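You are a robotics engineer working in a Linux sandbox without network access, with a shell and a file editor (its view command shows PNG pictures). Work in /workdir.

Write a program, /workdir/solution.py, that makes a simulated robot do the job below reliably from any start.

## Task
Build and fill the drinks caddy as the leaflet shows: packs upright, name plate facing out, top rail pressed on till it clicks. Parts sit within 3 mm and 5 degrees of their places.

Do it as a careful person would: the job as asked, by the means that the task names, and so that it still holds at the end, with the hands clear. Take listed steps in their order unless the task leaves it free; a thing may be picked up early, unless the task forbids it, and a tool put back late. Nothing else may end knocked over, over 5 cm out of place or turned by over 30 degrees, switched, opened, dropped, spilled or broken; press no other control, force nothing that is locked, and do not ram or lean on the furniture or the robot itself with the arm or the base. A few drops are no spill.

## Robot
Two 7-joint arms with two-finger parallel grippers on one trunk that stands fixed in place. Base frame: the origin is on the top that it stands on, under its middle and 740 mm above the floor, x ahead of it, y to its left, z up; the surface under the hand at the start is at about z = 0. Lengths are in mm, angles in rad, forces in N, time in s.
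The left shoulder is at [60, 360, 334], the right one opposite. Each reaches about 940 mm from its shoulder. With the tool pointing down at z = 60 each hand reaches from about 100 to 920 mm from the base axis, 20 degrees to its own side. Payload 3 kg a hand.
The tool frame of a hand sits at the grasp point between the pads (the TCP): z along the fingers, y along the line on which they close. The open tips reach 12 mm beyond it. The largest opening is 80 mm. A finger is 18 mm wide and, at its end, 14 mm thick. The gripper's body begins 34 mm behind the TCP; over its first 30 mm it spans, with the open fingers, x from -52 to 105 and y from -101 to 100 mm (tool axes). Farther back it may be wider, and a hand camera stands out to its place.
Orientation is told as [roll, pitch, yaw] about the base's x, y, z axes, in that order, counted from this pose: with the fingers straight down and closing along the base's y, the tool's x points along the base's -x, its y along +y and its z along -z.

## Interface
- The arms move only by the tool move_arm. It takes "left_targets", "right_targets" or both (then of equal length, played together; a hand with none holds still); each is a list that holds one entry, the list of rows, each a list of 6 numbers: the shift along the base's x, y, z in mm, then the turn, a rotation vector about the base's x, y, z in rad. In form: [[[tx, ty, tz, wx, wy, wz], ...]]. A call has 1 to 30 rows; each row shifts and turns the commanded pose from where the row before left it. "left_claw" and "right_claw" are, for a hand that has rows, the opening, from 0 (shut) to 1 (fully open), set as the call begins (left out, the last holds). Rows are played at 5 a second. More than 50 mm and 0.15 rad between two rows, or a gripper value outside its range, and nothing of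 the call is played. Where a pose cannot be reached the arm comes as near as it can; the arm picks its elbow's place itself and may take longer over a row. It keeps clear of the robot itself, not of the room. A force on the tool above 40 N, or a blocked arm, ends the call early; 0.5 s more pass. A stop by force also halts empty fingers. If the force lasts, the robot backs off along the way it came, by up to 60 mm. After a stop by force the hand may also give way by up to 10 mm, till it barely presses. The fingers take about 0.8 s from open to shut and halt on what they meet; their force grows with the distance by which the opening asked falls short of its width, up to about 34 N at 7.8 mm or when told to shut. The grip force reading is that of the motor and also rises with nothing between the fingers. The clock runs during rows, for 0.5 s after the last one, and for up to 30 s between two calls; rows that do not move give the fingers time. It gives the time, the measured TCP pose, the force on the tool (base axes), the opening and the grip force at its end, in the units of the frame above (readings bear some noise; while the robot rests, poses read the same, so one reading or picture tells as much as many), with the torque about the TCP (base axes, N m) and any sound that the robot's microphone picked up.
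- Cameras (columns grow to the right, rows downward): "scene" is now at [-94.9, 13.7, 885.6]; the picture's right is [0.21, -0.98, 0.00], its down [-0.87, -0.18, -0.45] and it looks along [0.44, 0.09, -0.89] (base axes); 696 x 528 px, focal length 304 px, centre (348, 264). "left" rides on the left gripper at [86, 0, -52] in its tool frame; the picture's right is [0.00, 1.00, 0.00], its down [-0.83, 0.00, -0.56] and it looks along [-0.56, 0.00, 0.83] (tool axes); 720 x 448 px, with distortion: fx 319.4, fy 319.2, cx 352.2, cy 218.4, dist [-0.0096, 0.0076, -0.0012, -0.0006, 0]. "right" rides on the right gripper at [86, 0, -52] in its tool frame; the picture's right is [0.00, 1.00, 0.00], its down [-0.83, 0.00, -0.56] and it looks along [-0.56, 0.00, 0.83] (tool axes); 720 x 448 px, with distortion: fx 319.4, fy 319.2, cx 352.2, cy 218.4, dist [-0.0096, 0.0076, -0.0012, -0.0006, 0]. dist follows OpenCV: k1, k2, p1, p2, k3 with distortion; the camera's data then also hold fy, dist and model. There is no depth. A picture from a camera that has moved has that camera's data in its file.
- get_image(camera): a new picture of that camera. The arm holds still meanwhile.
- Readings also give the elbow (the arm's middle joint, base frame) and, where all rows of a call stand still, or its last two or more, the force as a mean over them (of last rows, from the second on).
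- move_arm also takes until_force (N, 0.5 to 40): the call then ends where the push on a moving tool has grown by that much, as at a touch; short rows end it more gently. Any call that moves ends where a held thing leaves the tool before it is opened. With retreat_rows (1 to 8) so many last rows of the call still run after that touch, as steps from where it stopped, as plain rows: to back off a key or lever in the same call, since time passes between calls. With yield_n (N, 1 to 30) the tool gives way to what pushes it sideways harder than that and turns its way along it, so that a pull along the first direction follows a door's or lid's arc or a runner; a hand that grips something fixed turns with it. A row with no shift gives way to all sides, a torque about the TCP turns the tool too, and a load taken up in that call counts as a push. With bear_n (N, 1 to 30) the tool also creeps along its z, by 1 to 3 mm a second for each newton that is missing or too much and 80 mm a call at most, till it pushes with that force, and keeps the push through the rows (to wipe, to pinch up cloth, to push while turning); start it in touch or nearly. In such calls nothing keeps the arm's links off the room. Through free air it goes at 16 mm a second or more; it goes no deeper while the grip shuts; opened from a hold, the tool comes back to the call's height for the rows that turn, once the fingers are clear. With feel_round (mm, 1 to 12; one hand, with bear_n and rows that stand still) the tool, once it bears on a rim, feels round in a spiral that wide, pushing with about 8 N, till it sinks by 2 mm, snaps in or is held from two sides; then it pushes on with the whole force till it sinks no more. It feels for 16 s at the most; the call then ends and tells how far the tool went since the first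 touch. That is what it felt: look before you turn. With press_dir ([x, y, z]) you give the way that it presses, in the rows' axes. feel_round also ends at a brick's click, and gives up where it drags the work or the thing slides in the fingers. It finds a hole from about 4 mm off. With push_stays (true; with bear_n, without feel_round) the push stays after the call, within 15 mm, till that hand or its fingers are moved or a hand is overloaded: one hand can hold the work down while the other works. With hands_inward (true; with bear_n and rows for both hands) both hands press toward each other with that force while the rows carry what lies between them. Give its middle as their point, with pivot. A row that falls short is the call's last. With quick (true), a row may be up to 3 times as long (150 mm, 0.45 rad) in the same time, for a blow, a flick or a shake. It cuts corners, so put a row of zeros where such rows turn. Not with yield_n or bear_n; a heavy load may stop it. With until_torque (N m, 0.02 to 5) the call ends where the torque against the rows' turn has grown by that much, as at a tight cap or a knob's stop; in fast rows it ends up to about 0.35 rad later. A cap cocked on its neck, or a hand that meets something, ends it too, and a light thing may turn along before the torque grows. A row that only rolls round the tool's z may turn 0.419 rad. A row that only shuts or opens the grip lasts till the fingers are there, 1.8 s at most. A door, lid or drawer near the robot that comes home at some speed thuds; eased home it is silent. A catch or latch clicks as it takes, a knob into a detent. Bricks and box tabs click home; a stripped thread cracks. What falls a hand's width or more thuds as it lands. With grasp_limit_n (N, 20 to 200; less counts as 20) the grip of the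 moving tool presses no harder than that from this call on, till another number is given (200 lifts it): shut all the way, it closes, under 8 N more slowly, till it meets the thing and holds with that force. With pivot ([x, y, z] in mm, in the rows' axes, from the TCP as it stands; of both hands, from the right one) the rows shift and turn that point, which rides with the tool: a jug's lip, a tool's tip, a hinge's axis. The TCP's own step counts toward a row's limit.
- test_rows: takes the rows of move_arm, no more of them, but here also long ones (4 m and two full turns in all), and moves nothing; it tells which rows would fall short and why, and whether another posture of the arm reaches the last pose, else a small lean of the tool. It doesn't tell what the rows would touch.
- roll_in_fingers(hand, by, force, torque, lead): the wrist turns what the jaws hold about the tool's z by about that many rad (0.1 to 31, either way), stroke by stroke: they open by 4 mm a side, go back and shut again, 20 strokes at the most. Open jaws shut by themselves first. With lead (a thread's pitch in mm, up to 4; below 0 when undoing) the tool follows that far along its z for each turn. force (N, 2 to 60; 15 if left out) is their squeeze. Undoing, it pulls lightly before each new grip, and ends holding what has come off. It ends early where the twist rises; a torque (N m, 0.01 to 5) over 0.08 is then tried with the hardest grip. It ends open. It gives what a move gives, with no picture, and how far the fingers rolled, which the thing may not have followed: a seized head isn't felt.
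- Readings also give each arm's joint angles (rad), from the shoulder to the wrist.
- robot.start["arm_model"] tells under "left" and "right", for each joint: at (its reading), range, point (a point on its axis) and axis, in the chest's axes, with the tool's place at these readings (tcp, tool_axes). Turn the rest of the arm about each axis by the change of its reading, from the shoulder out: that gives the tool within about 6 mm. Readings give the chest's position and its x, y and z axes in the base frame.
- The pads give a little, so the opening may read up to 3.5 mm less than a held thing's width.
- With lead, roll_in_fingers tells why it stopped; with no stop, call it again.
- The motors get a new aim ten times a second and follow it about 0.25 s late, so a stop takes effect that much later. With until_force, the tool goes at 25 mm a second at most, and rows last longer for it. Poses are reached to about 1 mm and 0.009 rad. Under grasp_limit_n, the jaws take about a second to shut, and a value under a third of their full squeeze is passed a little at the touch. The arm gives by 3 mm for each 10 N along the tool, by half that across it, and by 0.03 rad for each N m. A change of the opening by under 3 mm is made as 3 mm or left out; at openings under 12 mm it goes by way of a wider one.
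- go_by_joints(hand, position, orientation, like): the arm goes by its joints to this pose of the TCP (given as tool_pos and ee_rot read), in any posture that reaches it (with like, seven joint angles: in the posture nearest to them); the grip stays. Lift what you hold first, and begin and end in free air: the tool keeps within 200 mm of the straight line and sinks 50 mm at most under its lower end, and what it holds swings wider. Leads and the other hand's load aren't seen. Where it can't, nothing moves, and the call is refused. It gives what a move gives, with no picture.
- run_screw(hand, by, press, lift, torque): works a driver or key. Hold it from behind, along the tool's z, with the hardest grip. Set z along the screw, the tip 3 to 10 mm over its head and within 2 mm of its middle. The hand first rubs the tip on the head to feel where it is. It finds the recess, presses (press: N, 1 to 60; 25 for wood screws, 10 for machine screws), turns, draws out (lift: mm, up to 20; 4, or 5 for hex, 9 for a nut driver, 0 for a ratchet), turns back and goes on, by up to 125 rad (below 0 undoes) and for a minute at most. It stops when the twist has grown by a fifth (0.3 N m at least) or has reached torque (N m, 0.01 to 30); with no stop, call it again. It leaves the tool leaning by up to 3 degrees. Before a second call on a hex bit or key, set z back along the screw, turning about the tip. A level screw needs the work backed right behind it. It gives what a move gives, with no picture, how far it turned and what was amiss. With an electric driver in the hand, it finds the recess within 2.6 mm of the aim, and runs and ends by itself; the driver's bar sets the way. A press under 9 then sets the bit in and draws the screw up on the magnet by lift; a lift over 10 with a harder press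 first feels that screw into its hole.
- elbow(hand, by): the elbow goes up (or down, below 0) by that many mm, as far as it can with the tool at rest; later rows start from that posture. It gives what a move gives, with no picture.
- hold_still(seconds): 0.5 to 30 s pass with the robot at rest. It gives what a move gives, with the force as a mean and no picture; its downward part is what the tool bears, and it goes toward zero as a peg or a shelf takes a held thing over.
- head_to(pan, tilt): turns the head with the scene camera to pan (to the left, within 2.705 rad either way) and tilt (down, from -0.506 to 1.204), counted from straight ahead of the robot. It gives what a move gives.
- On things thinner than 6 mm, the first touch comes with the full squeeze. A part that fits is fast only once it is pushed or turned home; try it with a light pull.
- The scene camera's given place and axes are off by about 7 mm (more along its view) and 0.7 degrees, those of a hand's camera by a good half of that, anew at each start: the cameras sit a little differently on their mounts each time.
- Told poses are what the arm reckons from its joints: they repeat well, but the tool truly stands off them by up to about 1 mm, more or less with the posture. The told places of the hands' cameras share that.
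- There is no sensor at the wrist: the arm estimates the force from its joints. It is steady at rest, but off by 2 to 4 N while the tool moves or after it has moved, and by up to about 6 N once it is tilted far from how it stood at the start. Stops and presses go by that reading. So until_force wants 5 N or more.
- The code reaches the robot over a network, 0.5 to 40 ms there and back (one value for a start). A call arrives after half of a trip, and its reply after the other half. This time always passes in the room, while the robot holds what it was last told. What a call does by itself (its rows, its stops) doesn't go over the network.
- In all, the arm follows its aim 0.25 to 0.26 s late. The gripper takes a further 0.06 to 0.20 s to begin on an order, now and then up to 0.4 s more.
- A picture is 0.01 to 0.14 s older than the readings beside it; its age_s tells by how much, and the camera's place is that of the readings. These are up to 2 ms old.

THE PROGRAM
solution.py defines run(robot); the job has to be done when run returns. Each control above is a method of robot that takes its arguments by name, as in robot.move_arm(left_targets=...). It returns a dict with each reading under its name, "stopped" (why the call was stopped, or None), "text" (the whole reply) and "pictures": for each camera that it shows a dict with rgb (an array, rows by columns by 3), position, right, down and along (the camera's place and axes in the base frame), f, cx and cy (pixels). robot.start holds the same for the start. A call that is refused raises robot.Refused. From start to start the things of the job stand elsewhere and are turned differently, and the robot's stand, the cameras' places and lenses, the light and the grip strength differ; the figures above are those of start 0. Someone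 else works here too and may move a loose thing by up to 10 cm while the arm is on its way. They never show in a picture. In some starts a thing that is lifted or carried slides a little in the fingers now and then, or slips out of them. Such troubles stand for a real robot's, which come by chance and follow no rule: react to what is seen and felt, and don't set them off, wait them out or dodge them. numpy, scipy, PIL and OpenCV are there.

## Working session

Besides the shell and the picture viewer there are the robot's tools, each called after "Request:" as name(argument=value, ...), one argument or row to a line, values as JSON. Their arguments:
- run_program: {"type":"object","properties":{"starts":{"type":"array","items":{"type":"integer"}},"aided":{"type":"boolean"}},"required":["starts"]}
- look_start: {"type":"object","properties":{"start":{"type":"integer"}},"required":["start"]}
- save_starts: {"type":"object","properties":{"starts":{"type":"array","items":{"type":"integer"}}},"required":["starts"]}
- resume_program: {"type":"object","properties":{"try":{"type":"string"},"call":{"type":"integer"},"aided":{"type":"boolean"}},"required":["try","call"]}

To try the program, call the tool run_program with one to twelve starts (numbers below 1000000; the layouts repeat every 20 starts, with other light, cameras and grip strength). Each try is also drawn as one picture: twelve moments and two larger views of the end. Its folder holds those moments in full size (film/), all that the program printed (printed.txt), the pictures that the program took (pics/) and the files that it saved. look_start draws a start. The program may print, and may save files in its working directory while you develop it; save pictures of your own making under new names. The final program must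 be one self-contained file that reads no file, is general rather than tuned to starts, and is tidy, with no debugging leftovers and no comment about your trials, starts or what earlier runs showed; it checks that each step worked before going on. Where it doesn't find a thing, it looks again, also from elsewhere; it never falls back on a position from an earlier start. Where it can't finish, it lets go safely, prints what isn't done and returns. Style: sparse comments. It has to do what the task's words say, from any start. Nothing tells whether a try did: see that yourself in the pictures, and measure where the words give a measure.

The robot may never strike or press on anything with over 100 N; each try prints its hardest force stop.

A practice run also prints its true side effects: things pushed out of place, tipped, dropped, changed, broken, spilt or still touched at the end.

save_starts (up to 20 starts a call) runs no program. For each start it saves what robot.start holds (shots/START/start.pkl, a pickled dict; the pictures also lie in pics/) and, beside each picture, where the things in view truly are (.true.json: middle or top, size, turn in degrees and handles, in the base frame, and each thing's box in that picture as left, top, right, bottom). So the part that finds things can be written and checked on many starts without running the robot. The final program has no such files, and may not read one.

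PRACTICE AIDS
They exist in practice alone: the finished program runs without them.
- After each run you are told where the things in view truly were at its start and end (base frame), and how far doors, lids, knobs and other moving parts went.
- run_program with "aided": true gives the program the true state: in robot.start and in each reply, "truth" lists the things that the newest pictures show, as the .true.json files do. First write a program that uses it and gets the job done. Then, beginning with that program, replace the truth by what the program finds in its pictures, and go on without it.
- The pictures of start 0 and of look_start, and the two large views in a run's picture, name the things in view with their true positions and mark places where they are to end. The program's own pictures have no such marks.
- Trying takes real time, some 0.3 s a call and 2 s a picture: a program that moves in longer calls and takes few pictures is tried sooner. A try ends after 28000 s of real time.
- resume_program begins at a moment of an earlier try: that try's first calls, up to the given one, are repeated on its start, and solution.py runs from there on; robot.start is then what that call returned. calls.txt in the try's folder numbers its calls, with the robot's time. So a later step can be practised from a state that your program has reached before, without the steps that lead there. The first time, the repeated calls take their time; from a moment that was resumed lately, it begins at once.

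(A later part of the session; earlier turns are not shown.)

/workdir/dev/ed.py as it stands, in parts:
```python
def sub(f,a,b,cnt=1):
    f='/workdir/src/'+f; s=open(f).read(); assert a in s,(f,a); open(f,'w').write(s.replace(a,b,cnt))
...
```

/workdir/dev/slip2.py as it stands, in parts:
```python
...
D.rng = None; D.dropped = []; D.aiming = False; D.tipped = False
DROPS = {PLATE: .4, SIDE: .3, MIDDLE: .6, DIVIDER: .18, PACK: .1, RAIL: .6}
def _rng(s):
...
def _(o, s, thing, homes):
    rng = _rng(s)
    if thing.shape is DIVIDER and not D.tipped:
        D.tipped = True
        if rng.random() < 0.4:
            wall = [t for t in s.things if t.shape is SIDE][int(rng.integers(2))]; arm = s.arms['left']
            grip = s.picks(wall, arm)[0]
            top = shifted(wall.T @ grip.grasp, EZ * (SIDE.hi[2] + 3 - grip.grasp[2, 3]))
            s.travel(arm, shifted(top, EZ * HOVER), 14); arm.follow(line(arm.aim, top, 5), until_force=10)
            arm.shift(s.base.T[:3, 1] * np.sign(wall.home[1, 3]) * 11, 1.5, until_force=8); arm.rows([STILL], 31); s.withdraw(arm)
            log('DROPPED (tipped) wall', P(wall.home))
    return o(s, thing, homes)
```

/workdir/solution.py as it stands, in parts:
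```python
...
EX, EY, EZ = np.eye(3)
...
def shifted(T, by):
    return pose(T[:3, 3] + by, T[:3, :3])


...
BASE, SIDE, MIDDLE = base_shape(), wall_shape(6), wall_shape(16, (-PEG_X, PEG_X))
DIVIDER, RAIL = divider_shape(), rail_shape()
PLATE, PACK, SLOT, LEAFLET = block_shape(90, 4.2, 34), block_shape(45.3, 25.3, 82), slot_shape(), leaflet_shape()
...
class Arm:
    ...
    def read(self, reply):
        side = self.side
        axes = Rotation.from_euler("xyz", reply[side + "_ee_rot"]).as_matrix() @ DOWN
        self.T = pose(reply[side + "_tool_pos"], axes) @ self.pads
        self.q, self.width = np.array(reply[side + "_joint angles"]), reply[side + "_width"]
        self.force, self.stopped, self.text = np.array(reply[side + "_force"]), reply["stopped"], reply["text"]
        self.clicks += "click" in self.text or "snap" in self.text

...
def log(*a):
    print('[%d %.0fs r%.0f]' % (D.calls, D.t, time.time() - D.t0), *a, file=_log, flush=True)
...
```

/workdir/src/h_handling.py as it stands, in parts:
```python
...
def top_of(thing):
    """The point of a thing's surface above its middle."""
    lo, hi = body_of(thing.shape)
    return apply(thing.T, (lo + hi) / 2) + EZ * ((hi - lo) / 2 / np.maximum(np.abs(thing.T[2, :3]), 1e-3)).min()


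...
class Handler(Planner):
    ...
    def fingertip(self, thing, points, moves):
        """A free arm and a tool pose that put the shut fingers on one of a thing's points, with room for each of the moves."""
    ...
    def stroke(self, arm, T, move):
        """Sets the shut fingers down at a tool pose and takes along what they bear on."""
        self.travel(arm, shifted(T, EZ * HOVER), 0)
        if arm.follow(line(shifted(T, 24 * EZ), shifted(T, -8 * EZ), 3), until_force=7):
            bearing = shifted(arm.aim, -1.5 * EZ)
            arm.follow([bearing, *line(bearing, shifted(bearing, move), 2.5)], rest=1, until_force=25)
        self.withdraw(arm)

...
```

```bash
cd /workdir && cat > /tmp/e.py <<'E'
from ed import *
sub('h_handling.py', "bearing = shifted(arm.aim, -1.5 * EZ)", "bearing = shifted(arm.aim, -2 * EZ)")
E
PYTHONPATH=dev python3 /tmp/e.py
python3 - <<'E'
s=open('/workdir/dev/slip2.py').read()
s=s.replace("DROPS = {PLATE: .4, SIDE: .3, MIDDLE: .6, DIVIDER: .18, PACK: .1, RAIL: .6}","DROPS = {PLATE: .25, SIDE: .15, MIDDLE: .45, DIVIDER: .1, PACK: .08, RAIL: .8}")
s=s.replace("""        if rng.random() < 0.4:
            wall""","""        if rng.random() < 0.45:
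            plate = [t for t in s.things if t.shape is PLATE][0]; move = s.base.T[:3, 1] * rng.choice((-6, 6))
            arm, T = s.fingertip(plate, [top_of(plate)], [-2 * EZ, move - 2 * EZ])
            if arm: s.stroke(arm, T, move); log('DROPPED (tipped) plate', move)
        if rng.random() < 0.45:
            wall""")
open('/workdir/dev/slip2.py','w').write(s)
E
cat dev/slip2.py | tail -22; cp -r src dev/bak/src_1100; dev/md.sh None - dev/slip2.py; grep -c "" solution.py; free -m; df -h /workdir | tail -1
```

```text
        thing.T = arm.T @ inv(arm.grasp); thing.lost = True
        log('DROPPED', thing.name, k, 'of', len(path), P(thing.T), 'on base', P(inv(s.base.T) @ thing.T))
        raise Trouble('test drop')
    thing in D.dropped or D.dropped.append(thing)
    return o(s, arm, home, trusting)
@wrapm(Job, 'install')
def _(o, s, thing, homes):
    rng = _rng(s)
    if thing.shape is DIVIDER and not D.tipped:
        D.tipped = True
        if rng.random() < 0.45:
            plate = [t for t in s.things if t.shape is PLATE][0]; move = s.base.T[:3, 1] * rng.choice((-6, 6))
            arm, T = s.fingertip(plate, [top_of(plate)], [-2 * EZ, move - 2 * EZ])
            if arm: s.stroke(arm, T, move); log('DROPPED (tipped) plate', move)
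        if rng.random() < 0.45:
            wall = [t for t in s.things if t.shape is SIDE][int(rng.integers(2))]; arm = s.arms['left']
            grip = s.picks(wall, arm)[0]
            top = shifted(wall.T @ grip.grasp, EZ * (SIDE.hi[2] + 3 - grip.grasp[2, 3]))
            s.travel(arm, shifted(top, EZ * HOVER), 14); arm.follow(line(arm.aim, top, 5), until_force=10)
            arm.shift(s.base.T[:3, 1] * np.sign(wall.home[1, 3]) * 11, 1.5, until_force=8); arm.rows([STILL], 31); s.withdraw(arm)
            log('DROPPED (tipped) wall', P(wall.home))
    return o(s, thing, homes)
2594
               total        used        free      shared  buff/cache   available
Mem:            3984         362        3525          13         332        3622
Swap:              0           0           0
/dev/vda        252G  5.1G   77G   7% /
```

Request:
run_program(
  starts=[140,141,142,143,144,145,146,147,148],
  aided=true,
)

```text
start 140: the program ran to its end; ended at 2695 s after 853 calls; force stops 1, the hardest at 40 N; side effects: none; picture: runs/031_start140/film.png
truly, at the start (base frame, mm): caddy base middle [294.0, 171.0, 9.0], turned -90.0 degrees; long side middle [229.0, 467.0, 37.0], turned -87.0 degrees; long side middle [294.0, 470.0, 37.0], turned -87.0 degrees; thick middle wall middle [363.0, 474.0, 44.0], turned -87.0 degrees; dark divider middle [226.0, -55.0, 33.0], turned 0.0 degrees; dark divider middle [226.0, -195.0, 33.0], turned 0.0 degrees; dark divider middle [272.0, -55.0, 33.0], turned 0.0 degrees; dark divider middle [272.0, -195.0, 33.0], turned 0.0 degrees; dark divider middle [318.0, -55.0, 33.0], turned 0.0 degrees; name plate middle [318.0, -195.0, 27.0], turned -90.0 degrees; orange drink pack middle [377.0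, -160.0, 51.0], turned -152.0 degrees; cocoa drink pack middle [447.0, 41.0, 41.0], turned -169.0 degrees; lemon drink pack middle [528.0, -315.0, 23.0], turned 56.0 degrees; mint drink pack middle [364.0, -71.0, 51.0], turned -89.0 degrees; berry drink pack middle [402.0, -327.0, 23.0], turned 105.0 degrees; coffee drink pack middle [463.0, -125.0, 51.0], turned 5.0 degrees
truly, at the end (base frame, mm): caddy base middle [294.0, 172.0, 9.0], turned -90.0 degrees; long side middle [253.0, 173.0, 37.0], turned 90.0 degrees; long side middle [335.0, 172.0, 37.0], turned 90.0 degrees; thick middle wall middle [294.0, 173.0, 44.0], turned 90.0 degrees; dark divider middle [295.0, 173.0, 41.0], turned -91.0 degrees; dark divider middle [295.0, 228.0, 41.0], turned -90.0 degrees; dark divider middle [294.0, 117.0, 41.0], turned -90.0 degrees; dark divider middle [294.0, 61.0, 41.0], turned -90.0 degrees; dark divider middle [295.0, 284.0, 41.0], turned -90.0 degrees; name plate middle [233.0, 172.0, 27.0], turned -91.0 degrees; orange drink pack middle [377.0, -160.0, 51.0], turned -152.0 degrees; cocoa drink pack middle [447.0, 41.0, 41.0], turned -169.0 degrees; lemon drink pack middle [528.0, -315.0, 23.0], turned 56.0 degrees; mint drink pack middle [364.0, -71.0, 51.0], turned -89.0 degrees; berry drink pack middle [462.0, 177.0, 13.0], turned 166.0 degrees; coffee drink pack middle [318.0, 200.0, 59.0], turned 89.0 degrees
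Trying again: it may have slid in the fingers
Trying again: test drop
Trying again: the berry lay where no grip suited it
Trying again: the berry lay where no grip suited it
Trying again: the berry lay where no grip suited it
Trying again: the berry lay where no grip suited it
Trying again: the berry lay where no grip suited it
Trying again: the berry lay where no grip suited it
Trying again: the berry lay where no grip suited it
Trying again: the berry lay where no grip suited it
Trying again: the berry lay where no grip suited it
Trying again: the berry lay where no grip suited it
Trying again: the berry lay where no grip suited it
Trying again: the berry lay where no grip suited it
Giving up: the berry lay where no grip suited it
Not done: berry, orange, cocoa, lemon, mint, top rail

start 141: the program ran to its end; ended at 1569 s after 632 calls; force stops 0; side effects: none; picture: runs/031_start141/film.png
truly, at the start (base frame, mm): caddy base middle [289.0, 185.0, 9.0], turned -89.0 degrees; long side middle [232.0, 502.0, 37.0], turned -89.0 degrees; long side middle [297.0, 503.0, 37.0], turned -89.0 degrees; thick middle wall middle [367.0, 504.0, 44.0], turned -89.0 degrees; dark divider middle [226.0, -55.0, 33.0], turned 0.0 degrees; dark divider middle [226.0, -195.0, 33.0], turned 0.0 degrees; dark divider middle [272.0, -55.0, 33.0], turned 0.0 degrees; dark divider middle [272.0, -195.0, 33.0], turned 0.0 degrees; dark divider middle [318.0, -55.0, 33.0], turned 0.0 degrees; name plate middle [318.0, -195.0, 27.0], turned -90.0 degrees; orange drink pack middle [543.0, -135.0, 23.0], turned 103.0 degrees; cocoa drink pack middle [369.0, -151.0, 51.0], turned -178.0 degrees; lemon drink pack middle [537.0, -243.0, 23.0], turned -2.0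 degrees; mint drink pack middle [437.0, -169.0, 51.0], turned -173.0 degrees; berry drink pack middle [364.0, -221.0, 51.0], turned -13.0 degrees; coffee drink pack middle [409.0, 53.0, 41.0], turned -148.0 degrees
truly, at the end (base frame, mm): caddy base middle [289.0, 186.0, 9.0], turned -89.0 degrees; long side middle [331.0, 186.0, 37.0], turned 91.0 degrees; long side middle [249.0, 185.0, 37.0], turned 90.0 degrees; thick middle wall middle [289.0, 185.0, 44.0], turned 91.0 degrees; dark divider middle [290.0, 186.0, 41.0], turned -89.0 degrees; dark divider middle [289.0, 242.0, 41.0], turned -89.0 degrees; dark divider middle [291.0, 74.0, 41.0], turned -89.0 degrees; dark divider middle [290.0, 130.0, 41.0], turned -89.0 degrees; dark divider middle [288.0, 297.0, 41.0], turned 91.0 degrees; name plate middle [228.0, 184.0, 27.0], turned -89.0 degrees; orange drink pack middle [266.0, 268.0, 59.0], turned 91.0 degrees; cocoa drink pack middle [266.0, 213.0, 59.0], turned 90.0 degrees; lemon drink pack middle [267.0, 156.0, 59.0], turned 91.0 degrees; mint drink pack middle [267.0, 101.0, 59.0], turned 91.0 degrees; berry drink pack middle [312.0, 269.0, 59.0], turned 90.0 degrees; coffee drink pack middle [312.0, 213.0, 59.0], turned 91.0 degrees
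Trying again: test drop
Trying again: test drop
Trying again: the divider lay where no grip suited it
Trying again: test drop
Trying again: the berry lay where no grip suited it

start 142: the program ran to its end; ended at 2062 s after 802 calls; force stops 0; side effects: none; picture: runs/031_start142/film.png
truly, at the start (base frame, mm): caddy base middle [246.0, 75.0, 9.0], turned -6.0 degrees; long side middle [231.0, 393.0, 37.0], turned -87.0 degrees; long side middle [296.0, 396.0, 37.0], turned -87.0 degrees; thick middle wall middle [366.0, 400.0, 44.0], turned -87.0 degrees; dark divider middle [224.0, -155.0, 33.0], turned 0.0 degrees; dark divider middle [225.0, -295.0, 33.0], turned 0.0 degrees; dark divider middle [270.0, -154.0, 33.0], turned 0.0 degrees; dark divider middle [271.0, -294.0, 33.0], turned 0.0 degrees; dark divider middle [316.0, -154.0, 33.0], turned 0.0 degrees; name plate middle [317.0, -294.0, 27.0], turned -90.0 degrees; orange drink pack middle [412.0, -51.0, 41.0], turned -4.0 degrees; cocoa drink pack middle [379.0, -260.0, 51.0], turned -90.0 degrees; lemon drink pack middle [445.0, -331.0, 51.0], turned -90.0 degrees; mint drink pack middle [378.0, -116.0, 51.0], turned -90.0 degrees; berry drink pack middle [379.0, -332.0, 51.0], turned -90.0 degrees; coffee drink pack middle [445.0, -259.0, 51.0], turned -90.0 degrees
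truly, at the end (base frame, mm): caddy base middle [247.0, 75.0, 9.0], turned -5.0 degrees; long side middle [244.0, 34.0, 37.0], turned 175.0 degrees; long side middle [251.0, 116.0, 37.0], turned 175.0 degrees; thick middle wall middle [247.0, 74.0, 44.0], turned 175.0 degrees; dark divider middle [303.0, 69.0, 41.0], turned -5.0 degrees; dark divider middle [247.0, 74.0, 41.0], turned 175.0 degrees; dark divider middle [135.0, 85.0, 41.0], turned 175.0 degrees; dark divider middle [358.0, 64.0, 41.0], turned -5.0 degrees; dark divider middle [191.0, 80.0, 41.0], turned 175.0 degrees; name plate middle [242.0, 13.0, 27.0], turned -5.0 degrees; orange drink pack middle [162.0, 59.0, 59.0], turned 175.0 degrees; cocoa drink pack middle [218.0, 54.0, 59.0], turned 175.0 degrees; lemon drink pack middle [274.0, 49.0, 59.0], turned 175.0 degrees; mint drink pack middle [329.0, 45.0, 59.0], turned -6.0 degrees; berry drink pack middle [166.0, 104.0, 59.0], turned -5.0 degrees; coffee drink pack middle [223.0, 100.0, 59.0], turned -5.0 degrees
Trying again: test drop
Trying again: test drop
Trying again: it may have slid in the fingers
Trying again: it slipped out of the fingers
Trying again: it slipped out of the fingers
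Trying again: the coffee lay where no grip suited it
Trying again: it slipped out of the fingers
Trying again: test drop
Trying again: the top rail lay where no grip suited it

start 143: the program ran to its end; ended at 1520 s after 630 calls; force stops 0; side effects: none; picture: runs/031_start143/film.png
truly, at the start (base frame, mm): caddy base middle [293.0, 180.0, 9.0], turned -90.0 degrees; long side middle [224.0, 488.0, 37.0], turned -85.0 degrees; long side middle [289.0, 494.0, 37.0], turned -85.0 degrees; thick middle wall middle [359.0, 500.0, 44.0], turned -85.0 degrees; dark divider middle [226.0, -55.0, 33.0], turned 0.0 degrees; dark divider middle [226.0, -195.0, 33.0], turned 0.0 degrees; dark divider middle [272.0, -55.0, 33.0], turned 0.0 degrees; dark divider middle [272.0, -195.0, 33.0], turned 0.0 degrees; dark divider middle [318.0, -55.0, 33.0], turned 0.0 degrees; name plate middle [318.0, -195.0, 27.0], turned -90.0 degrees; orange drink pack middle [411.0, 50.0, 41.0], turned -58.0 degrees; cocoa drink pack middle [380.0, -161.0, 51.0], turned -90.0 degrees; lemon drink pack middle [450.0, -324.0, 13.0], turned 175.0 degrees; mint drink pack middle [366.0, -33.0, 51.0], turned 162.0 degrees; berry drink pack middle [380.0, -233.0, 51.0], turned -90.0 degrees; coffee drink pack middle [432.0, -152.0, 51.0], turned -70.0 degrees
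truly, at the end (base frame, mm): caddy base middle [293.0, 181.0, 9.0], turned -90.0 degrees; long side middle [334.0, 181.0, 37.0], turned 90.0 degrees; long side middle [252.0, 181.0, 37.0], turned 90.0 degrees; thick middle wall middle [293.0, 180.0, 44.0], turned 90.0 degrees; dark divider middle [293.0, 125.0, 41.0], turned -90.0 degrees; dark divider middle [293.0, 180.0, 41.0], turned -90.0 degrees; dark divider middle [294.0, 237.0, 41.0], turned 90.0 degrees; dark divider middle [293.0, 69.0, 41.0], turned -89.0 degrees; dark divider middle [294.0, 293.0, 41.0], turned 90.0 degrees; name plate middle [232.0, 180.0, 27.0], turned -90.0 degrees; orange drink pack middle [271.0, 265.0, 59.0], turned -90.0 degrees; cocoa drink pack middle [270.0, 208.0, 59.0], turned 90.0 degrees; lemon drink pack middle [270.0, 152.0, 59.0], turned 90.0 degrees; mint drink pack middle [271.0, 97.0, 59.0], turned 90.0 degrees; berry drink pack middle [317.0, 264.0, 59.0], turned 89.0 degrees; coffee drink pack middle [317.0, 208.0, 59.0], turned -91.0 degrees
Trying again: it may have slid in the fingers
Trying again: it may have slid in the fingers
Trying again: test drop
Trying again: test drop
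Trying again: the top rail lay where no grip suited it
Trying again: it slipped out of the fingers

start 144: the program ran to its end; ended at 2631 s after 950 calls; force stops 1, the hardest at 40 N; side effects: none; picture: runs/031_start144/film.png
truly, at the start (base frame, mm): caddy base middle [329.0, 180.0, 9.0], turned 130.0 degrees; long side middle [238.0, 485.0, 37.0], turned -90.0 degrees; long side middle [303.0, 485.0, 37.0], turned -90.0 degrees; thick middle wall middle [373.0, 485.0, 44.0], turned -90.0 degrees; dark divider middle [226.0, -55.0, 33.0], turned 0.0 degrees; dark divider middle [226.0, -195.0, 33.0], turned 0.0 degrees; dark divider middle [272.0, -55.0, 33.0], turned 0.0 degrees; dark divider middle [272.0, -195.0, 33.0], turned 0.0 degrees; dark divider middle [318.0, -55.0, 33.0], turned 0.0 degrees; name plate middle [318.0, -195.0, 27.0], turned -90.0 degrees; orange drink pack middle [461.0, -77.0, 51.0], turned 174.0 degrees; cocoa drink pack middle [365.0, -158.0, 51.0], turned 149.0 degrees; lemon drink pack middle [437.0, -237.0, 51.0], turned -135.0 degrees; mint drink pack middle [380.0, -17.0, 51.0], turned -90.0 degrees; berry drink pack middle [380.0, -233.0, 51.0], turned -90.0 degrees; coffee drink pack middle [427.0, -146.0, 51.0], turned 2.0 degrees
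truly, at the end (base frame, mm): caddy base middle [328.0, 181.0, 9.0], turned 130.0 degrees; long side middle [360.0, 208.0, 37.0], turned -50.0 degrees; long side middle [297.0, 155.0, 37.0], turned 130.0 degrees; thick middle wall middle [329.0, 181.0, 44.0], turned 130.0 degrees; dark divider middle [293.0, 225.0, 41.0], turned -50.0 degrees; dark divider middle [365.0, 139.0, 41.0], turned 130.0 degrees; dark divider middle [400.0, 95.0, 41.0], turned -50.0 degrees; dark divider middle [329.0, 182.0, 41.0], turned -50.0 degrees; dark divider middle [257.0, 267.0, 41.0], turned 130.0 degrees; name plate middle [374.0, 220.0, 27.0], turned 130.0 degrees; orange drink pack middle [474.0, -350.0, 41.0], turned 90.0 degrees; cocoa drink pack middle [568.0, -150.0, 41.0], turned 180.0 degrees; lemon drink pack middle [465.0, -260.0, 51.0], turned -131.0 degrees; mint drink pack middle [392.0, -46.0, 51.0], turned -84.0 degrees; berry drink pack middle [408.0, -260.0, 51.0], turned -87.0 degrees; coffee drink pack middle [567.0, -250.0, 41.0], turned 0.0 degrees
Trying again: test drop
Trying again: it may have slid in the fingers
Trying again: test drop
Trying again: it slipped out of the fingers
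Trying again: the divider lay where no grip suited it
Trying again: the divider lay where no grip suited it
Trying again: the divider lay where no grip suited it
Trying again: the divider lay where no grip suited it
Trying again: it may have slid in the fingers
Trying again: the divider lay where no grip suited it
Trying again: the divider lay where no grip suited it
Trying again: it slipped out of the fingers
Trying again: the divider lay where no grip suited it
Trying again: it could not be taken
Trying again: the divider lay where no grip suited it
Trying again: the divider lay where no grip suited it
Trying again: test drop
= o(s, *a, **k); log('      lag', G(s.aim, s.T), 'q', s.q); return r
  File "solution.py", line 1054, in rows
    self.call("move_arm", **{self.side + "_targets": [steps]}, **options)
    ~~~~~~~~~^^^^^^^^^^^^^^^^^^^^^^^^^^^^^^^^^^^^^^^^^^^^^^^^^^^^^^^^^^^^
  File "solution.py", line 985, in call
    reply = getattr(self.robot, control)(**arguments)
  File "solution.py", line 2386, in g
    if time.time() - D.t0 > D.limit: D.limit = 1e9; raise RuntimeError('real time limit')
                                                    ^^^^^^^^^^^^^^^^^^^^^^^^^^^^^^^^^^^^^
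RuntimeError: real time limit

start 145: the program ran to its end; ended at 1704 s after 734 calls; force stops 0; side effects: none; picture: runs/031_start145/film.png
truly, at the start (base frame, mm): caddy base middle [232.0, 89.0, 9.0], turned -157.0 degrees; long side middle [228.0, 383.0, 37.0], turned -86.0 degrees; long side middle [293.0, 387.0, 37.0], turned -86.0 degrees; thick middle wall middle [362.0, 392.0, 44.0], turned -86.0 degrees; dark divider middle [225.0, -158.0, 33.0], turned -3.0 degrees; dark divider middle [217.0, -298.0, 33.0], turned -3.0 degrees; dark divider middle [271.0, -161.0, 33.0], turned -3.0 degrees; dark divider middle [263.0, -300.0, 33.0], turned -3.0 degrees; dark divider middle [317.0, -163.0, 33.0], turned -3.0 degrees; name plate middle [309.0, -303.0, 27.0], turned -93.0 degrees; orange drink pack middle [529.0, -169.0, 15.0], turned 113.0 degrees; cocoa drink pack middle [365.0, -304.0, 51.0], turned -80.0 degrees; lemon drink pack middle [519.0, -387.0, 13.0], turned 75.0 degrees; mint drink pack middle [365.0, -128.0, 51.0], turned -117.0 degrees; berry drink pack middle [354.0, -369.0, 51.0], turned 5.0 degrees; coffee drink pack middle [417.0, -169.0, 51.0], turned 88.0 degrees
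truly, at the end (base frame, mm): caddy base middle [231.0, 88.0, 9.0], turned -157.0 degrees; long side middle [214.0, 126.0, 37.0], turned -157.0 degrees; long side middle [246.0, 51.0, 37.0], turned -157.0 degrees; thick middle wall middle [231.0, 89.0, 44.0], turned -157.0 degrees; dark divider middle [282.0, 110.0, 41.0], turned -157.0 degrees; dark divider middle [179.0, 67.0, 41.0], turned -157.0 degrees; dark divider middle [231.0, 88.0, 41.0], turned -157.0 degrees; dark divider middle [334.0, 131.0, 41.0], turned -157.0 degrees; dark divider middle [127.0, 46.0, 41.0], turned 23.0 degrees; name plate middle [208.0, 145.0, 27.0], turned -158.0 degrees; orange drink pack middle [299.0, 142.0, 59.0], turned 23.0 degrees; cocoa drink pack middle [247.0, 121.0, 59.0], turned -157.0 degrees; lemon drink pack middle [195.0, 99.0, 59.0], turned 23.0 degrees; mint drink pack middle [144.0, 78.0, 59.0], turned 23.0 degrees; berry drink pack middle [316.0, 100.0, 59.0], turned 23.0 degrees; coffee drink pack middle [265.0, 78.0, 59.0], turned 23.0 degrees
Looking again: a divider is missing
Trying again: test drop
Trying again: the name plate is the wrong way round
Trying again: it may have slid in the fingers
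Trying again: test drop

start 146: the program ran to its end; ended at 1805 s after 748 calls; force stops 0; side effects: none; picture: runs/031_start146/film.png
truly, at the start (base frame, mm): caddy base middle [243.0, 84.0, 9.0], turned 155.0 degrees; long side middle [229.0, 412.0, 37.0], turned -90.0 degrees; long side middle [294.0, 412.0, 37.0], turned -90.0 degrees; thick middle wall middle [364.0, 412.0, 44.0], turned -90.0 degrees; dark divider middle [226.0, -155.0, 33.0], turned 0.0 degrees; dark divider middle [226.0, -295.0, 33.0], turned 0.0 degrees; dark divider middle [272.0, -155.0, 33.0], turned 0.0 degrees; dark divider middle [272.0, -295.0, 33.0], turned 0.0 degrees; dark divider middle [318.0, -155.0, 33.0], turned 0.0 degrees; name plate middle [318.0, -295.0, 27.0], turned -90.0 degrees; orange drink pack middle [443.0, -46.0, 41.0], turned -7.0 degrees; cocoa drink pack middle [363.0, -261.0, 51.0], turned 18.0 degrees; lemon drink pack middle [524.0, -318.0, 13.0], turned -85.0 degrees; mint drink pack middle [469.0, -184.0, 51.0], turned -68.0 degrees; berry drink pack middle [371.0, -325.0, 51.0], turned 77.0 degrees; coffee drink pack middle [446.0, -261.0, 51.0], turned -90.0 degrees
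truly, at the end (base frame, mm): caddy base middle [243.0, 85.0, 9.0], turned 155.0 degrees; long side middle [260.0, 122.0, 37.0], turned -25.0 degrees; long side middle [225.0, 48.0, 37.0], turned 155.0 degrees; thick middle wall middle [243.0, 85.0, 44.0], turned -25.0 degrees; dark divider middle [243.0, 84.0, 41.0], turned -25.0 degrees; dark divider middle [344.0, 38.0, 41.0], turned -25.0 degrees; dark divider middle [192.0, 108.0, 41.0], turned 155.0 degrees; dark divider middle [293.0, 61.0, 41.0], turned 155.0 degrees; dark divider middle [141.0, 132.0, 41.0], turned -25.0 degrees; name plate middle [268.0, 141.0, 27.0], turned 155.0 degrees; orange drink pack middle [329.0, 71.0, 59.0], turned -25.0 degrees; cocoa drink pack middle [277.0, 93.0, 59.0], turned 155.0 degrees; lemon drink pack middle [227.0, 118.0, 59.0], turned 155.0 degrees; mint drink pack middle [176.0, 141.0, 59.0], turned -25.0 degrees; berry drink pack middle [310.0, 28.0, 59.0], turned -25.0 degrees; coffee drink pack middle [259.0, 53.0, 59.0], turned 155.0 degrees
Trying again: test drop
Trying again: test drop
Trying again: test drop
Trying again: test drop
Trying again: test drop

start 147: the program ran to its end; ended at 2191 s after 861 calls; force stops 4, the hardest at 40 N; side effects: none; picture: runs/031_start147/film.png
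truly, at the start (base frame, mm): caddy base middle [242.0, 185.0, 9.0], turned -87.0 degrees; long side middle [299.0, 507.0, 37.0], turned -93.0 degrees; thick middle wall middle [369.0, 503.0, 44.0], turned -93.0 degrees; dark divider middle [219.0, -52.0, 33.0], turned 2.0 degrees; dark divider middle [223.0, -192.0, 33.0], turned 2.0 degrees; dark divider middle [265.0, -51.0, 33.0], turned 2.0 degrees; dark divider middle [269.0, -190.0, 33.0], turned 2.0 degrees; dark divider middle [311.0, -49.0, 33.0], turned 2.0 degrees; name plate middle [315.0, -189.0, 27.0], turned -88.0 degrees; orange drink pack middle [452.0, -86.0, 51.0], turned 150.0 degrees; cocoa drink pack middle [376.0, -153.0, 51.0], turned -88.0 degrees; lemon drink pack middle [531.0, -266.0, 13.0], turned 70.0 degrees; mint drink pack middle [351.0, -19.0, 51.0], turned -171.0 degrees; berry drink pack middle [410.0, -318.0, 13.0], turned 179.0 degrees; coffee drink pack middle [529.0, -122.0, 23.0], turned 21.0 degrees; chai drink pack middle [374.0, -81.0, 51.0], turned -88.0 degrees
truly, at the end (base frame, mm): caddy base middle [242.0, 184.0, 9.0], turned -87.0 degrees; long side middle [201.0, 182.0, 37.0], turned 93.0 degrees; long side middle [283.0, 187.0, 37.0], turned 93.0 degrees; thick middle wall middle [242.0, 184.0, 44.0], turned 93.0 degrees; dark divider middle [245.0, 128.0, 41.0], turned -87.0 degrees; dark divider middle [242.0, 184.0, 41.0], turned -87.0 degrees; dark divider middle [239.0, 240.0, 41.0], turned -87.0 degrees; dark divider middle [249.0, 72.0, 41.0], turned -87.0 degrees; dark divider middle [236.0, 296.0, 41.0], turned 93.0 degrees; name plate middle [181.0, 180.0, 27.0], turned -87.0 degrees; orange drink pack middle [214.0, 267.0, 59.0], turned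 -87.0 degrees; cocoa drink pack middle [217.0, 211.0, 59.0], turned -87.0 degrees; lemon drink pack middle [568.0, -249.0, 41.0], turned -46.0 degrees; mint drink pack middle [615.0, -400.0, 41.0], turned 180.0 degrees; berry drink pack middle [261.0, 270.0, 59.0], turned 93.0 degrees; coffee drink pack middle [265.0, 213.0, 59.0], turned 94.0 degrees
Trying again: test drop
Trying again: the middle wall lay where no grip suited it
Trying again: the middle wall lay where no grip suited it
Trying again: the middle wall lay where no grip suited it
Trying again: the middle wall lay where no grip suited it
Trying again: the middle wall lay where no grip suited it
Trying again: the middle wall lay where no grip suited it
Trying again: the middle wall lay where no grip suited it
Trying again: the middle wall lay where no grip suited it
Trying again: the middle wall lay where no grip suited it
Trying again: the middle wall lay where no grip suited it
Trying again: test drop
= o(s, *a, **k); log('      lag', G(s.aim, s.T), 'q', s.q); return r
  File "solution.py", line 1054, in rows
    self.call("move_arm", **{self.side + "_targets": [steps]}, **options)
    ~~~~~~~~~^^^^^^^^^^^^^^^^^^^^^^^^^^^^^^^^^^^^^^^^^^^^^^^^^^^^^^^^^^^^
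  File "solution.py", line 985, in call
    reply = getattr(self.robot, control)(**arguments)
  File "solution.py", line 2386, in g
    if time.time() - D.t0 > D.limit: D.limit = 1e9; raise RuntimeError('real time limit')
                                                    ^^^^^^^^^^^^^^^^^^^^^^^^^^^^^^^^^^^^^
RuntimeError: real time limit

start 148: the program ran to its end; ended at 1280 s after 419 calls; force stops 0; side effects: none; picture: runs/031_start148/film.png
truly, at the start (base frame, mm): caddy base middle [258.0, 195.0, 9.0], turned 178.0 degrees; long side middle [233.0, 507.0, 37.0], turned -90.0 degrees; long side middle [298.0, 507.0, 37.0], turned -90.0 degrees; thick middle wall middle [368.0, 508.0, 44.0], turned -90.0 degrees; dark divider middle [226.0, -55.0, 33.0], turned 0.0 degrees; dark divider middle [226.0, -195.0, 33.0], turned 0.0 degrees; dark divider middle [272.0, -55.0, 33.0], turned 0.0 degrees; dark divider middle [272.0, -195.0, 33.0], turned 0.0 degrees; dark divider middle [318.0, -55.0, 33.0], turned 0.0 degrees; name plate middle [318.0, -195.0, 27.0], turned -90.0 degrees; orange drink pack middle [457.0, -92.0, 51.0], turned -123.0 degrees; cocoa drink pack middle [396.0, -165.0, 51.0], turned 37.0 degrees; lemon drink pack middle [446.0, -233.0, 51.0], turned -90.0 degrees; mint drink pack middle [420.0, -23.0, 51.0], turned 106.0 degrees; berry drink pack middle [380.0, -233.0, 51.0], turned -90.0 degrees; coffee drink pack middle [544.0, -144.0, 23.0], turned 0.0 degrees
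truly, at the end (base frame, mm): caddy base middle [257.0, 195.0, 9.0], turned 178.0 degrees; long side middle [255.0, 154.0, 37.0], turned 178.0 degrees; long side middle [259.0, 231.0, 37.0], turned -2.0 degrees; thick middle wall middle [361.0, 422.0, 18.0], turned -126.0 degrees; dark divider middle [226.0, -55.0, 33.0], turned 0.0 degrees; dark divider middle [226.0, -195.0, 33.0], turned 0.0 degrees; dark divider middle [272.0, -55.0, 33.0], turned 0.0 degrees; dark divider middle [272.0, -195.0, 33.0], turned 0.0 degrees; dark divider middle [318.0, -55.0, 33.0], turned 0.0 degrees; name plate middle [260.0, 254.0, 27.0], turned 178.0 degrees; orange drink pack middle [457.0, -92.0, 51.0], turned -123.0 degrees; cocoa drink pack middle [567.0, -250.0, 41.0], turned 0.0 degrees; lemon drink pack middle [446.0, -233.0, 51.0], turned -90.0 degrees; mint drink pack middle [420.0, -23.0, 51.0], turned 106.0 degrees; berry drink pack middle [380.0, -233.0, 51.0], turned -90.0 degrees; coffee drink pack middle [544.0, -144.0, 23.0], turned 0.0 degrees
Trying again: test drop
Trying again: the long side lay where no grip suited it
Trying again: test drop
Trying again: the middle wall lay where no grip suited it
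Trying again: the middle wall lay where no grip suited it
Trying again: the middle wall lay where no grip suited it
Trying again: the middle wall lay where no grip suited it
Trying again: the middle wall lay where no grip suited it
Trying again: the middle wall lay where no grip suited it
Trying again: the middle wall lay where no grip suited it
Trying again: the middle wall lay where no grip suited it
Trying again: the middle wall lay where no grip suited it
Trying again: the middle wall lay where no grip suited it
Trying again: the middle wall lay where no grip suited it
Giving up: the middle wall lay where no grip suited it
Not done: middle wall, divider, divider, divider, divider, divider, berry, coffee, chai, malt, orange, cocoa, lemon, mint, top rail
```

```bash
cd /workdir; for s in 140 148 147; do echo "=== $s"; grep -E "DROPPED|DRAG|dragged|STROKE|found again|PRINT|TAKE|taken|SET DOWN|LEANS|LAY|STOP" runs/031_start$s/log.txt | grep -v touch | awk '/DROPPED/{on=1} on' | cut -c1-215 | head -48; done
```

```text
=== 140
[274 622s r1312] DROPPED berry 29 of 34 [347.  244.8 148.5   6.4   0.3 -86.5] on base [-72.2  52.6 147.8   6.4   0.3   3.8]
[274 622s r1312] PRINT Trying again: test drop
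[289 648s r1396] found again [398.7 210.1  12.3 -89.   -1.2 -16.4] truth berry drink pack [411.0, 250.0, 13.0] d=[-0.7 -0.6 -0. ] yaw 164.0 tilt 90 lost: []
[289 648s r1406] TAKE coffee left [ 463.7 -124.6    9.6   -0.    -0.3    5.4] grasp [  0.    0.   72.  180.  -11.5  90. ] w 45.3 cost 1.2 goal [316.8 200.5  17.7   0.    0.   89.6]
[295 686s r1446] taken True
[303 701s r1484] TAKE chai left [448.6 -26.4  10.1  -0.1   0.1 166.5] grasp [  0.   0.  77. 180.   0.  -0.] w 25.3 cost 1.0 goal [317.3 144.5  17.9   0.    0.   89.6]
[309 713s r1500] taken True
[319 732s r1553] TAKE malt left [462.6 -78.4   9.7   0.1  -0.3  10.3] grasp [  0.    0.   77.  180.  -11.5 180. ] w 25.3 cost 0.7 goal [316.   88.1  17.9   0.    0.  -90.4]
[325 745s r1570] taken True
[333 761s r1643] DRAG berry [398.7 210.1  12.3 -89.   -1.2 -16.4]
[333 761s r1690] STROKE left on base [ -77.7  116.2   38.2 -180.   -11.5 -106. ] [ -4.97 -17.3    0.  ]
[337 801s r1735] dragged [-17.27   5.07   0.     0.     0.     0.  ]
[349 819s r1838] found again [386.3 214.   13.4 -90.   -0.  -14. ] truth berry drink pack [396.0, 254.0, 13.0] d=[ 0.2 -0.2  0.4] yaw 166.0 tilt 90 lost: []
[349 819s r1840] DRAG berry [386.3 214.   13.4 -90.   -0.  -14. ]
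[349 819s r1887] STROKE right on base [-82.1 102.   38.7 180.    0.   76.4] [129.33  24.29   0.  ]
[361 888s r1980] dragged [  23.43 -129.49   -0.72    0.02    0.01   -0.  ]
[361 888s r1980] PRINT Trying again: the berry lay where no grip suited it
[375 909s r2076] found again [408.2  88.8  13.2  89.8   0.9 165.8] truth berry drink pack [418.0, 128.0, 13.0] d=[0.3 0.6 0.4] yaw 166.0 tilt 90 lost: []
[375 909s r2097] DRAG berry [408.2  88.8  13.2  89.8   0.9 165.8]
[375 909s r2122] STROKE right on base [ 43.8 124.3  38.6 180.  -11.5  76.1] [-120.82   11.26    0.  ]
[381 963s r2188] dragged [ 11.91 120.76  -0.54  -0.01   0.89   0.  ]
[395 992s r2292] found again [417.2 208.2  13.1 -90.   -0.6 -14.2] truth berry drink pack [427.0, 248.0, 13.0] d=[ 0.3 -0.   0.1] yaw 166.0 tilt 90 lost: []
[395 992s r2293] DRAG berry [417.2 208.2  13.1 -90.   -0.6 -14.2]
[395 992s r2332] STROKE left on base [-76.4 133.   38.8 180.  -11.5 -58.8] [129.42  23.81   0.  ]
[401 1047s r2399] dragged [  22.81 -129.6    -0.42    0.14    0.59   -0.  ]
[401 1047s r2399] PRINT Trying again: the berry lay where no grip suited it
[418 1078s r2487] found again [439.   84.3  13.  -89.8  -0.9 -14.2] truth berry drink pack [449.0, 123.0, 13.0] d=[0.  1.  0.2] yaw 166.0 tilt 90 lost: []
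[418 1078s r2495] DRAG berry [439.   84.3  13.  -89.8  -0.9 -14.2]
[418 1078s r2500] STROKE right on base [ 48.3 155.   38.7 180.  -11.5 -58.9] [-66.89 -20.53   0.  ]
[425 1128s r2573] dragged [-20.23  66.98  -0.39   0.05   0.93   0.  ]
[437 1148s r2650] found again [421.  148.7  12.9  89.8   0.8 166. ] truth berry drink pack [430.0, 188.0, 13.0] d=[0.9 0.5 0. ] yaw 166.0 tilt 90 lost: []
[437 1148s r2652] DRAG berry [421.  148.7  12.9  89.8   0.8 166. ]
[437 1148s r2685] STROKE right on base [ -16.2  136.4   38.4 -180.   -11.5 -103.6] [-58.31  14.15   0.  ]
[444 1199s r2761] dragged [14.48 58.23 -0.28  0.03  0.83  0.  ]
[444 1199s r2761] PRINT Trying again: the berry lay where no grip suited it
[459 1230s r2853] found again [434.3 202.3  12.7  89.7   0.2 165.8] truth berry drink pack [445.0, 242.0, 13.0] d=[-0.6  0.1 -0. ] yaw 166.0 tilt 90 lost: []
[459 1230s r2869] DRAG berry [434.3 202.3  12.7  89.7   0.2 165.8]
[459 1230s r2886] STROKE left on base [ -70.6  150.    38.4 -180.   -21.8 -103.7] [ 54.03 -31.71   0.  ]
[463 1274s r2947] dragged [-32.14 -53.77  -0.08  -0.25   0.31   0.  ]
[480 1304s r3044] found again [404.  149.   12.8  89.7   0.9 165.8] truth berry drink pack [413.0, 188.0, 13.0] d=[ 1.   0.8 -0. ] yaw 166.0 tilt 90 lost: []
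[480 1304s r3045] DRAG berry [404.  149.   12.8  89.7   0.9 165.8]
[480 1304s r3062] STROKE right on base [-16.4 119.6  38.3 180.  -11.5  76.1] [ 4.31 17.48  0.  ]
[484 1344s r3119] dragged [17.45 -4.41 -0.14 -0.02  0.96  0.  ]
[484 1344s r3119] PRINT Trying again: the berry lay where no grip suited it
[496 1362s r3199] found again [418.6 145.2  13.1  90.    0.2 165.3] truth berry drink pack [429.0, 184.0, 13.0] d=[0.  0.8 0.2] yaw 165.0 tilt 90 lost: []
[496 1362s r3219] DRAG berry [418.6 145.2  13.1  90.    0.2 165.3]
[496 1362s r3259] STROKE right on base [ -12.4  134.6   38.4 -180.   -21.8 -104.4] [-67.07 -19.96   0.  ]
[500 1406s r3318] dragged [-19.58  67.17  -0.49   0.     0.17   0.  ]
=== 148
[99 222s r578] DROPPED long side 4 of 17 [307.9 482.3 167.1   0.2  -0.1  82.6] on base [ -41.2 -287.5  167.3    0.2   -0.1  -95.6]
[99 222s r578] PRINT Trying again: test drop
[113 242s r695] found again [304.1 488.2  22.   98.7  -0.2  91.7] truth long side [330.0, 489.0, 18.0] d=[ 0.8 -0.  -0.1] yaw -88.0 tilt 100 lost: []
[113 242s r710] TAKE long side left [232.6 507.1   9.9   0.1   0.   90.3] grasp [  0.    0.   49.  180.  -34.4 180. ] w 6.0 cost 1.9 goal [256.2 155.2   9.9   0.    0.   -1.8]
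[119 279s r747] taken True
[133 305s r815] DRAG long side [304.1 488.2  22.   98.7  -0.2  91.7]
[133 305s r822] STROKE left on base [ -64.2 -295.5   33.5  180.   -11.5    3.4] [ 21.56 -58.81   0.  ]
[139 332s r858] dragged [-19.74  59.45   0.     0.     0.     0.  ]
[139 332s r858] PRINT Trying again: the long side lay where no grip suited it
[157 360s r976] found again [284.3 547.5  27.8 105.5  -0.1  90.8] truth long side [310.0, 548.0, 21.0] d=[ 0.3 -0.2 -0.4] yaw -89.0 tilt 107 lost: []
[157 360s r980] TAKE long side left [284.3 547.5  27.8 105.5  -0.1  90.8] grasp [118.   10.2  27.   90.    0.    0. ] w 54.0 cost 13.5 goal None
[166 406s r1021] taken True
[195 480s r1181] TAKE middle wall left [367.9 507.9   9.7  -0.   -0.   90.4] grasp [  0.    0.   44.  180.  -11.5 180. ] w 16.0 cost 3.8 goal [256.8 195.6  10.6   0.    0.   -1.9]
[204 500s r1210] taken True
[206 503s r1220] DROPPED middle wall 9 of 17 [355.7 323.1 156.6   0.   -0.   44.4] on base [ -94.5 -130.8  156.     0.    -0.  -133.7]
[206 503s r1220] PRINT Trying again: test drop
[218 520s r1246] LEANS pic 54 [('long side', array([  0. , -41. ,  10. , -12.5,   0. ,   0. ])), ('name plate', array([  0., -61.,  10.,  11.,   0.,   0.]))]
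[218 520s r1387] found again [ 359.1  336.5   63.7   -8.2   11.4 -128. ] truth thick middle wall [359.0, 328.0, 97.0] d=[-0.1  0.3 -0.3] yaw -128.0 tilt 14 lost: []
[218 520s r1391] DRAG middle wall [ 359.1  336.5   63.7   -8.2   11.4 -128. ]
[218 520s r1403] STROKE left on base [ -97.2 -138.   130.6  180.   -11.5    8.7] [ 14.51 -10.65   0.  ]
[224 565s r1448] dragged [-14.19  11.08   0.     0.     0.     0.  ]
[224 565s r1448] PRINT Trying again: the middle wall lay where no grip suited it
[236 582s r1474] LEANS pic 59 [('long side', array([  0. , -41. ,  10. , -11.6,   0. ,   0. ])), ('name plate', array([  0., -61.,  10.,  11.,   0.,   0.]))]
[236 582s r1593] found again [ 346.1  337.4   38.8   94.5   -7.7 -125.5] truth thick middle wall [318.0, 357.0, 36.0] d=[ 0.3 -0.2  0.1] yaw -126.0 tilt 95 lost: []
[236 582s r1615] DRAG middle wall [ 346.1  337.4   38.8   94.5   -7.7 -125.5]
[236 582s r1741] STROKE left on base [ -60.8 -159.1   57.   180.   -11.5   11.4] [-66.4  -99.96   0.  ]
[241 634s r1805] dragged [ 69.58  97.55 -20.76   8.9   -0.75   0.  ]
[241 634s r1805] PRINT Trying again: the middle wall lay where no grip suited it
[251 651s r1984] found again [354.2 352.2  37.5 -95.    7.1  51.2] truth thick middle wall [327.0, 373.0, 35.0] d=[ 0.5  0.1 -0.4] yaw -129.0 tilt 95 lost: []
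[251 651s r1990] DRAG middle wall [354.2 352.2  37.5 -95.    7.1  51.2]
[251 651s r2054] STROKE left on base [ -69.3 -175.4   55.5 -180.    11.5 -172. ] [-14.38  10.82   0.  ]
[255 690s r2098] dragged [ 14.03 -11.28   0.     0.     0.     0.  ]
[255 690s r2098] PRINT Trying again: the middle wall lay where no grip suited it
[269 709s r2139] LEANS pic 69 [('long side', array([  0. , -41. ,  10. , -11.8,   0. ,   0. ])), ('name plate', array([  0. , -61. ,  10. , -10.4,   0. ,   0. ]))]
[269 709s r2406] found again [ 365.8  343.    37.6   94.7   -7.2 -126.8] truth thick middle wall [338.0, 363.0, 35.0] d=[ 0.5  0.  -0.1] yaw -127.0 tilt 95 lost: []
[269 709s r2416] DRAG middle wall [ 365.8  343.    37.6   94.7   -7.2 -126.8]
[269 709s r2455] STROKE left on base [ -80.8 -166.    56.   180.   -11.5   10. ] [ -4.89 -69.8    0.  ]
[273 753s r2513] dragged [  7.09  69.41 -19.63   8.54  -0.56   0.  ]
[273 753s r2513] PRINT Trying again: the middle wall lay where no grip suited it
[285 771s r2613] found again [ 363.9  353.6   22.3   90.6   -1.7 -130.4] truth thick middle wall [338.0, 375.0, 22.0] d=[-0.   0.6 -0. ] yaw -130.0 tilt 91 lost: []
[285 771s r2621] DRAG middle wall [ 363.9  353.6   22.3   90.6   -1.7 -130.4]
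[285 771s r2641] STROKE left on base [ -79.6 -178.1   42.5  180.   -11.5    6.5] [ -9.22 -69.36   0.  ]
[291 820s r2710] dragged [11.43 69.03  0.    0.    0.    0.  ]
[291 820s r2710] PRINT Trying again: the middle wall lay where no grip suited it
[303 838s r2798] found again [ 363.8  361.7   17.5   89.2   -0.1 -131.2] truth thick middle wall [338.0, 384.0, 18.0] d=[ 0.2  0.  -0.1] yaw -131.0 tilt 90 lost: []
[303 838s r2802] DRAG middle wall [ 363.8  361.7   17.5   89.2   -0.1 -131.2]
[303 838s r2809] STROKE left on base [ -79.5 -186.5   38.3 -180.   -34.4 -129.4] [-38.05 -46.39   0.  ]
[309 884s r2869] dragged [39.51 45.16  0.53 -0.45 -0.61  0.  ]
=== 147
[134 295s r717] DROPPED middle wall 23 of 28 [272.2 209.3 144.    0.6  -1.1 -64.4] on base [-23.4  31.5 144.2   0.6  -1.1  22.4]
[134 295s r717] PRINT Trying again: test drop
[150 326s r764] LEANS pic 37 [('long side', array([  0.,  41.,  10., -12.,   0.,   0.])), ('long side', array([  0. , -41. ,  10. ,  11.7,   0. ,   0. ]))]
[150 326s r901] found again [271.5 205.2  26.7 -90.8  -0.1  91.8] truth thick middle wall [238.0, 204.0, 26.0] d=[-0.5  0.1  0.2] yaw 92.0 tilt 90 lost: []
[150 326s r907] DRAG middle wall [271.5 205.2  26.7 -90.8  -0.1  91.8]
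[150 326s r914] STROKE left on base [ -20.     3.6   47.1 -180.   -21.8  -91.4] [59.98 -1.44  0.  ]
[158 377s r968]     move_arm l 26 {'until_force': 25} p [245.8, 193.0, 49.0] F [0.3, 1.4, 2.4] w 10.1 gf 0.1 STOP in row 8 (left hand): the force on the tool passed its limit at 40 N (the readings are from after the
[159 378s r970] dragged [  1.92 -59.97   0.     0.     0.     0.  ]
[159 378s r970] PRINT Trying again: the middle wall lay where no grip suited it
[174 407s r1012] LEANS pic 42 [('long side', array([  0.,  41.,  10., -12.,   0.,   0.])), ('long side', array([  0. , -41. ,  10. ,  11.6,   0. ,   0. ]))]
[174 407s r1119] found again [271.  197.4  26.6 -90.8  -0.1  91.9] truth thick middle wall [238.0, 196.0, 26.0] d=[-1.   0.3  0.2] yaw 92.0 tilt 90 lost: []
[174 407s r1128] DRAG middle wall [271.  197.4  26.6 -90.8  -0.1  91.9]
[174 407s r1135] STROKE left on base [-11.3   3.4  47.1 180.  -21.8 -91.5] [59.98 -1.56  0.  ]
[183 459s r1194]     move_arm l 26 {'until_force': 25} p [245.2, 193.8, 48.9] F [0.2, 1.0, 1.5] w 0.0 gf 0.1 STOP in row 4 (left hand): the force on the tool passed its limit at 40 N (the readings are from after the
[184 461s r1197] dragged [  1.98 -59.97  -0.15  -0.09   0.77  -0.  ]
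[184 461s r1197] PRINT Trying again: the middle wall lay where no grip suited it
[199 489s r1238] LEANS pic 47 [('long side', array([  0.,  41.,  10., -12.,   0.,   0.])), ('long side', array([  0. , -41. ,  10. ,  11.7,   0. ,   0. ]))]
[199 489s r1448] found again [270.9 196.6  26.4 -90.8  -0.1  91.8] truth thick middle wall [238.0, 195.0, 26.0] d=[-1.1  0.5 -0.1] yaw 92.0 tilt 90 lost: []
[199 489s r1453] DRAG middle wall [270.9 196.6  26.4 -90.8  -0.1  91.8]
[199 489s r1458] STROKE left on base [ -10.5    3.2   47.  -180.   -21.8  -91.6] [59.98 -1.66  0.  ]
[208 545s r1521]     move_arm l 27 {'until_force': 25} p [246.6, 158.4, 48.7] F [1.1, -0.1, 1.2] w 0.0 gf 0.0 STOP in row 19 (left hand): the force on the tool passed its limit at 40 N (the readings are from after t
[209 546s r1524] dragged [  1.92 -59.97   0.12  -0.14   0.75  -0.  ]
[209 546s r1524] PRINT Trying again: the middle wall lay where no grip suited it
[224 574s r1569] LEANS pic 52 [('long side', array([  0.,  41.,  10., -12.,   0.,   0.])), ('long side', array([  0. , -41. ,  10. ,  11.7,   0. ,   0. ]))]
[224 574s r1967] found again [273.1 166.5  26.6  90.8   0.1 -88.2] truth thick middle wall [240.0, 165.0, 26.0] d=[-0.9  0.5  0.1] yaw 92.0 tilt 90 lost: []
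[224 574s r1972] DRAG middle wall [273.1 166.5  26.6  90.8   0.1 -88.2]
[224 574s r1978] STROKE left on base [  19.6    3.5   47.2 -180.   -21.8  -91.6] [-59.98   1.71   0.  ]
[234 633s r2049] dragged [-1.86 59.97 -0.06 -0.11  0.8   0.  ]
[234 633s r2049] PRINT Trying again: the middle wall lay where no grip suited it
[244 643s r2074] LEANS pic 57 [('long side', array([  0. ,  41. ,  10. , -12.1,   0. ,   0. ])), ('long side', array([  0. , -41. ,  10. ,  11.8,   0. ,   0. ]))]
[244 643s r2193] found again [273.8 172.9  26.4  90.4  -0.1 -88. ] truth thick middle wall [240.0, 172.0, 26.0] d=[-0.2 -0.3  0.1] yaw 92.0 tilt 90 lost: []
[244 643s r2200] DRAG middle wall [273.8 172.9  26.4  90.4  -0.1 -88. ]
[244 643s r2205] STROKE left on base [  12.6    4.1   47.6 -180.   -21.8  178.6] [ -0.43 -17.99   0.  ]
[248 681s r2248] dragged [-17.99  -0.63   0.     0.     0.     0.  ]
[248 681s r2248] PRINT Trying again: the middle wall lay where no grip suited it
[264 712s r2307] LEANS pic 62 [('long side', array([  0. ,  41. ,  10. , -11.7,   0. ,   0. ])), ('long side', array([  0., -41.,  10.,  12.,   0.,   0.]))]
[264 712s r2455] found again [269.7 173.8  26.1 -90.1  -0.1  93.3] truth thick middle wall [237.0, 171.0, 26.0] d=[-1.2  0.8  0. ] yaw 93.0 tilt 90 lost: []
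[264 712s r2467] DRAG middle wall [269.7 173.8  26.1 -90.1  -0.1  93.3]
[264 712s r2477] STROKE left on base [  12.7    0.8   47.1 -180.   -34.4  -90.1] [-120.      0.25    0.  ]
[274 773s r2566] dragged [ -7.01 119.8    0.44  -0.08   0.08  -0.  ]
[274 773s r2566] PRINT Trying again: the middle wall lay where no grip suited it
[284 782s r2591] LEANS pic 67 [('long side', array([  0. ,  41. ,  10. , -11.9,   0. ,   0. ])), ('long side', array([  0. , -41. ,  10. ,  11.5,   0. ,   0. ]))]
[284 782s r2684] found again [268.2 234.9  26.6 -90.8  -0.1  93.5] truth thick middle wall [234.0, 233.0, 26.0] d=[ 0.3 -0.2  0.1] yaw 94.0 tilt 90 lost: []
[284 782s r2692] DRAG middle wall [268.2 234.9  26.6 -90.8  -0.1  93.5]
[284 782s r2701] STROKE left on base [-48.9   2.4  48.  180.  -21.8 -89.9] [-0.04 18.    0.  ]
[287 821s r2752]     move_arm l 10 {'until_force': 25} p [253.4, 232.4, 48.9] F [-0.1, 0.9, 1.8] w 0.0 gf 0.1 STOP in row 7 (left hand): the force on the tool passed its limit at 40 N (the readings are from after th
[288 822s r2754] dragged [17.97  1.11  0.    0.    0.    0.  ]
[288 822s r2754] PRINT Trying again: the middle wall lay where no grip suited it
```

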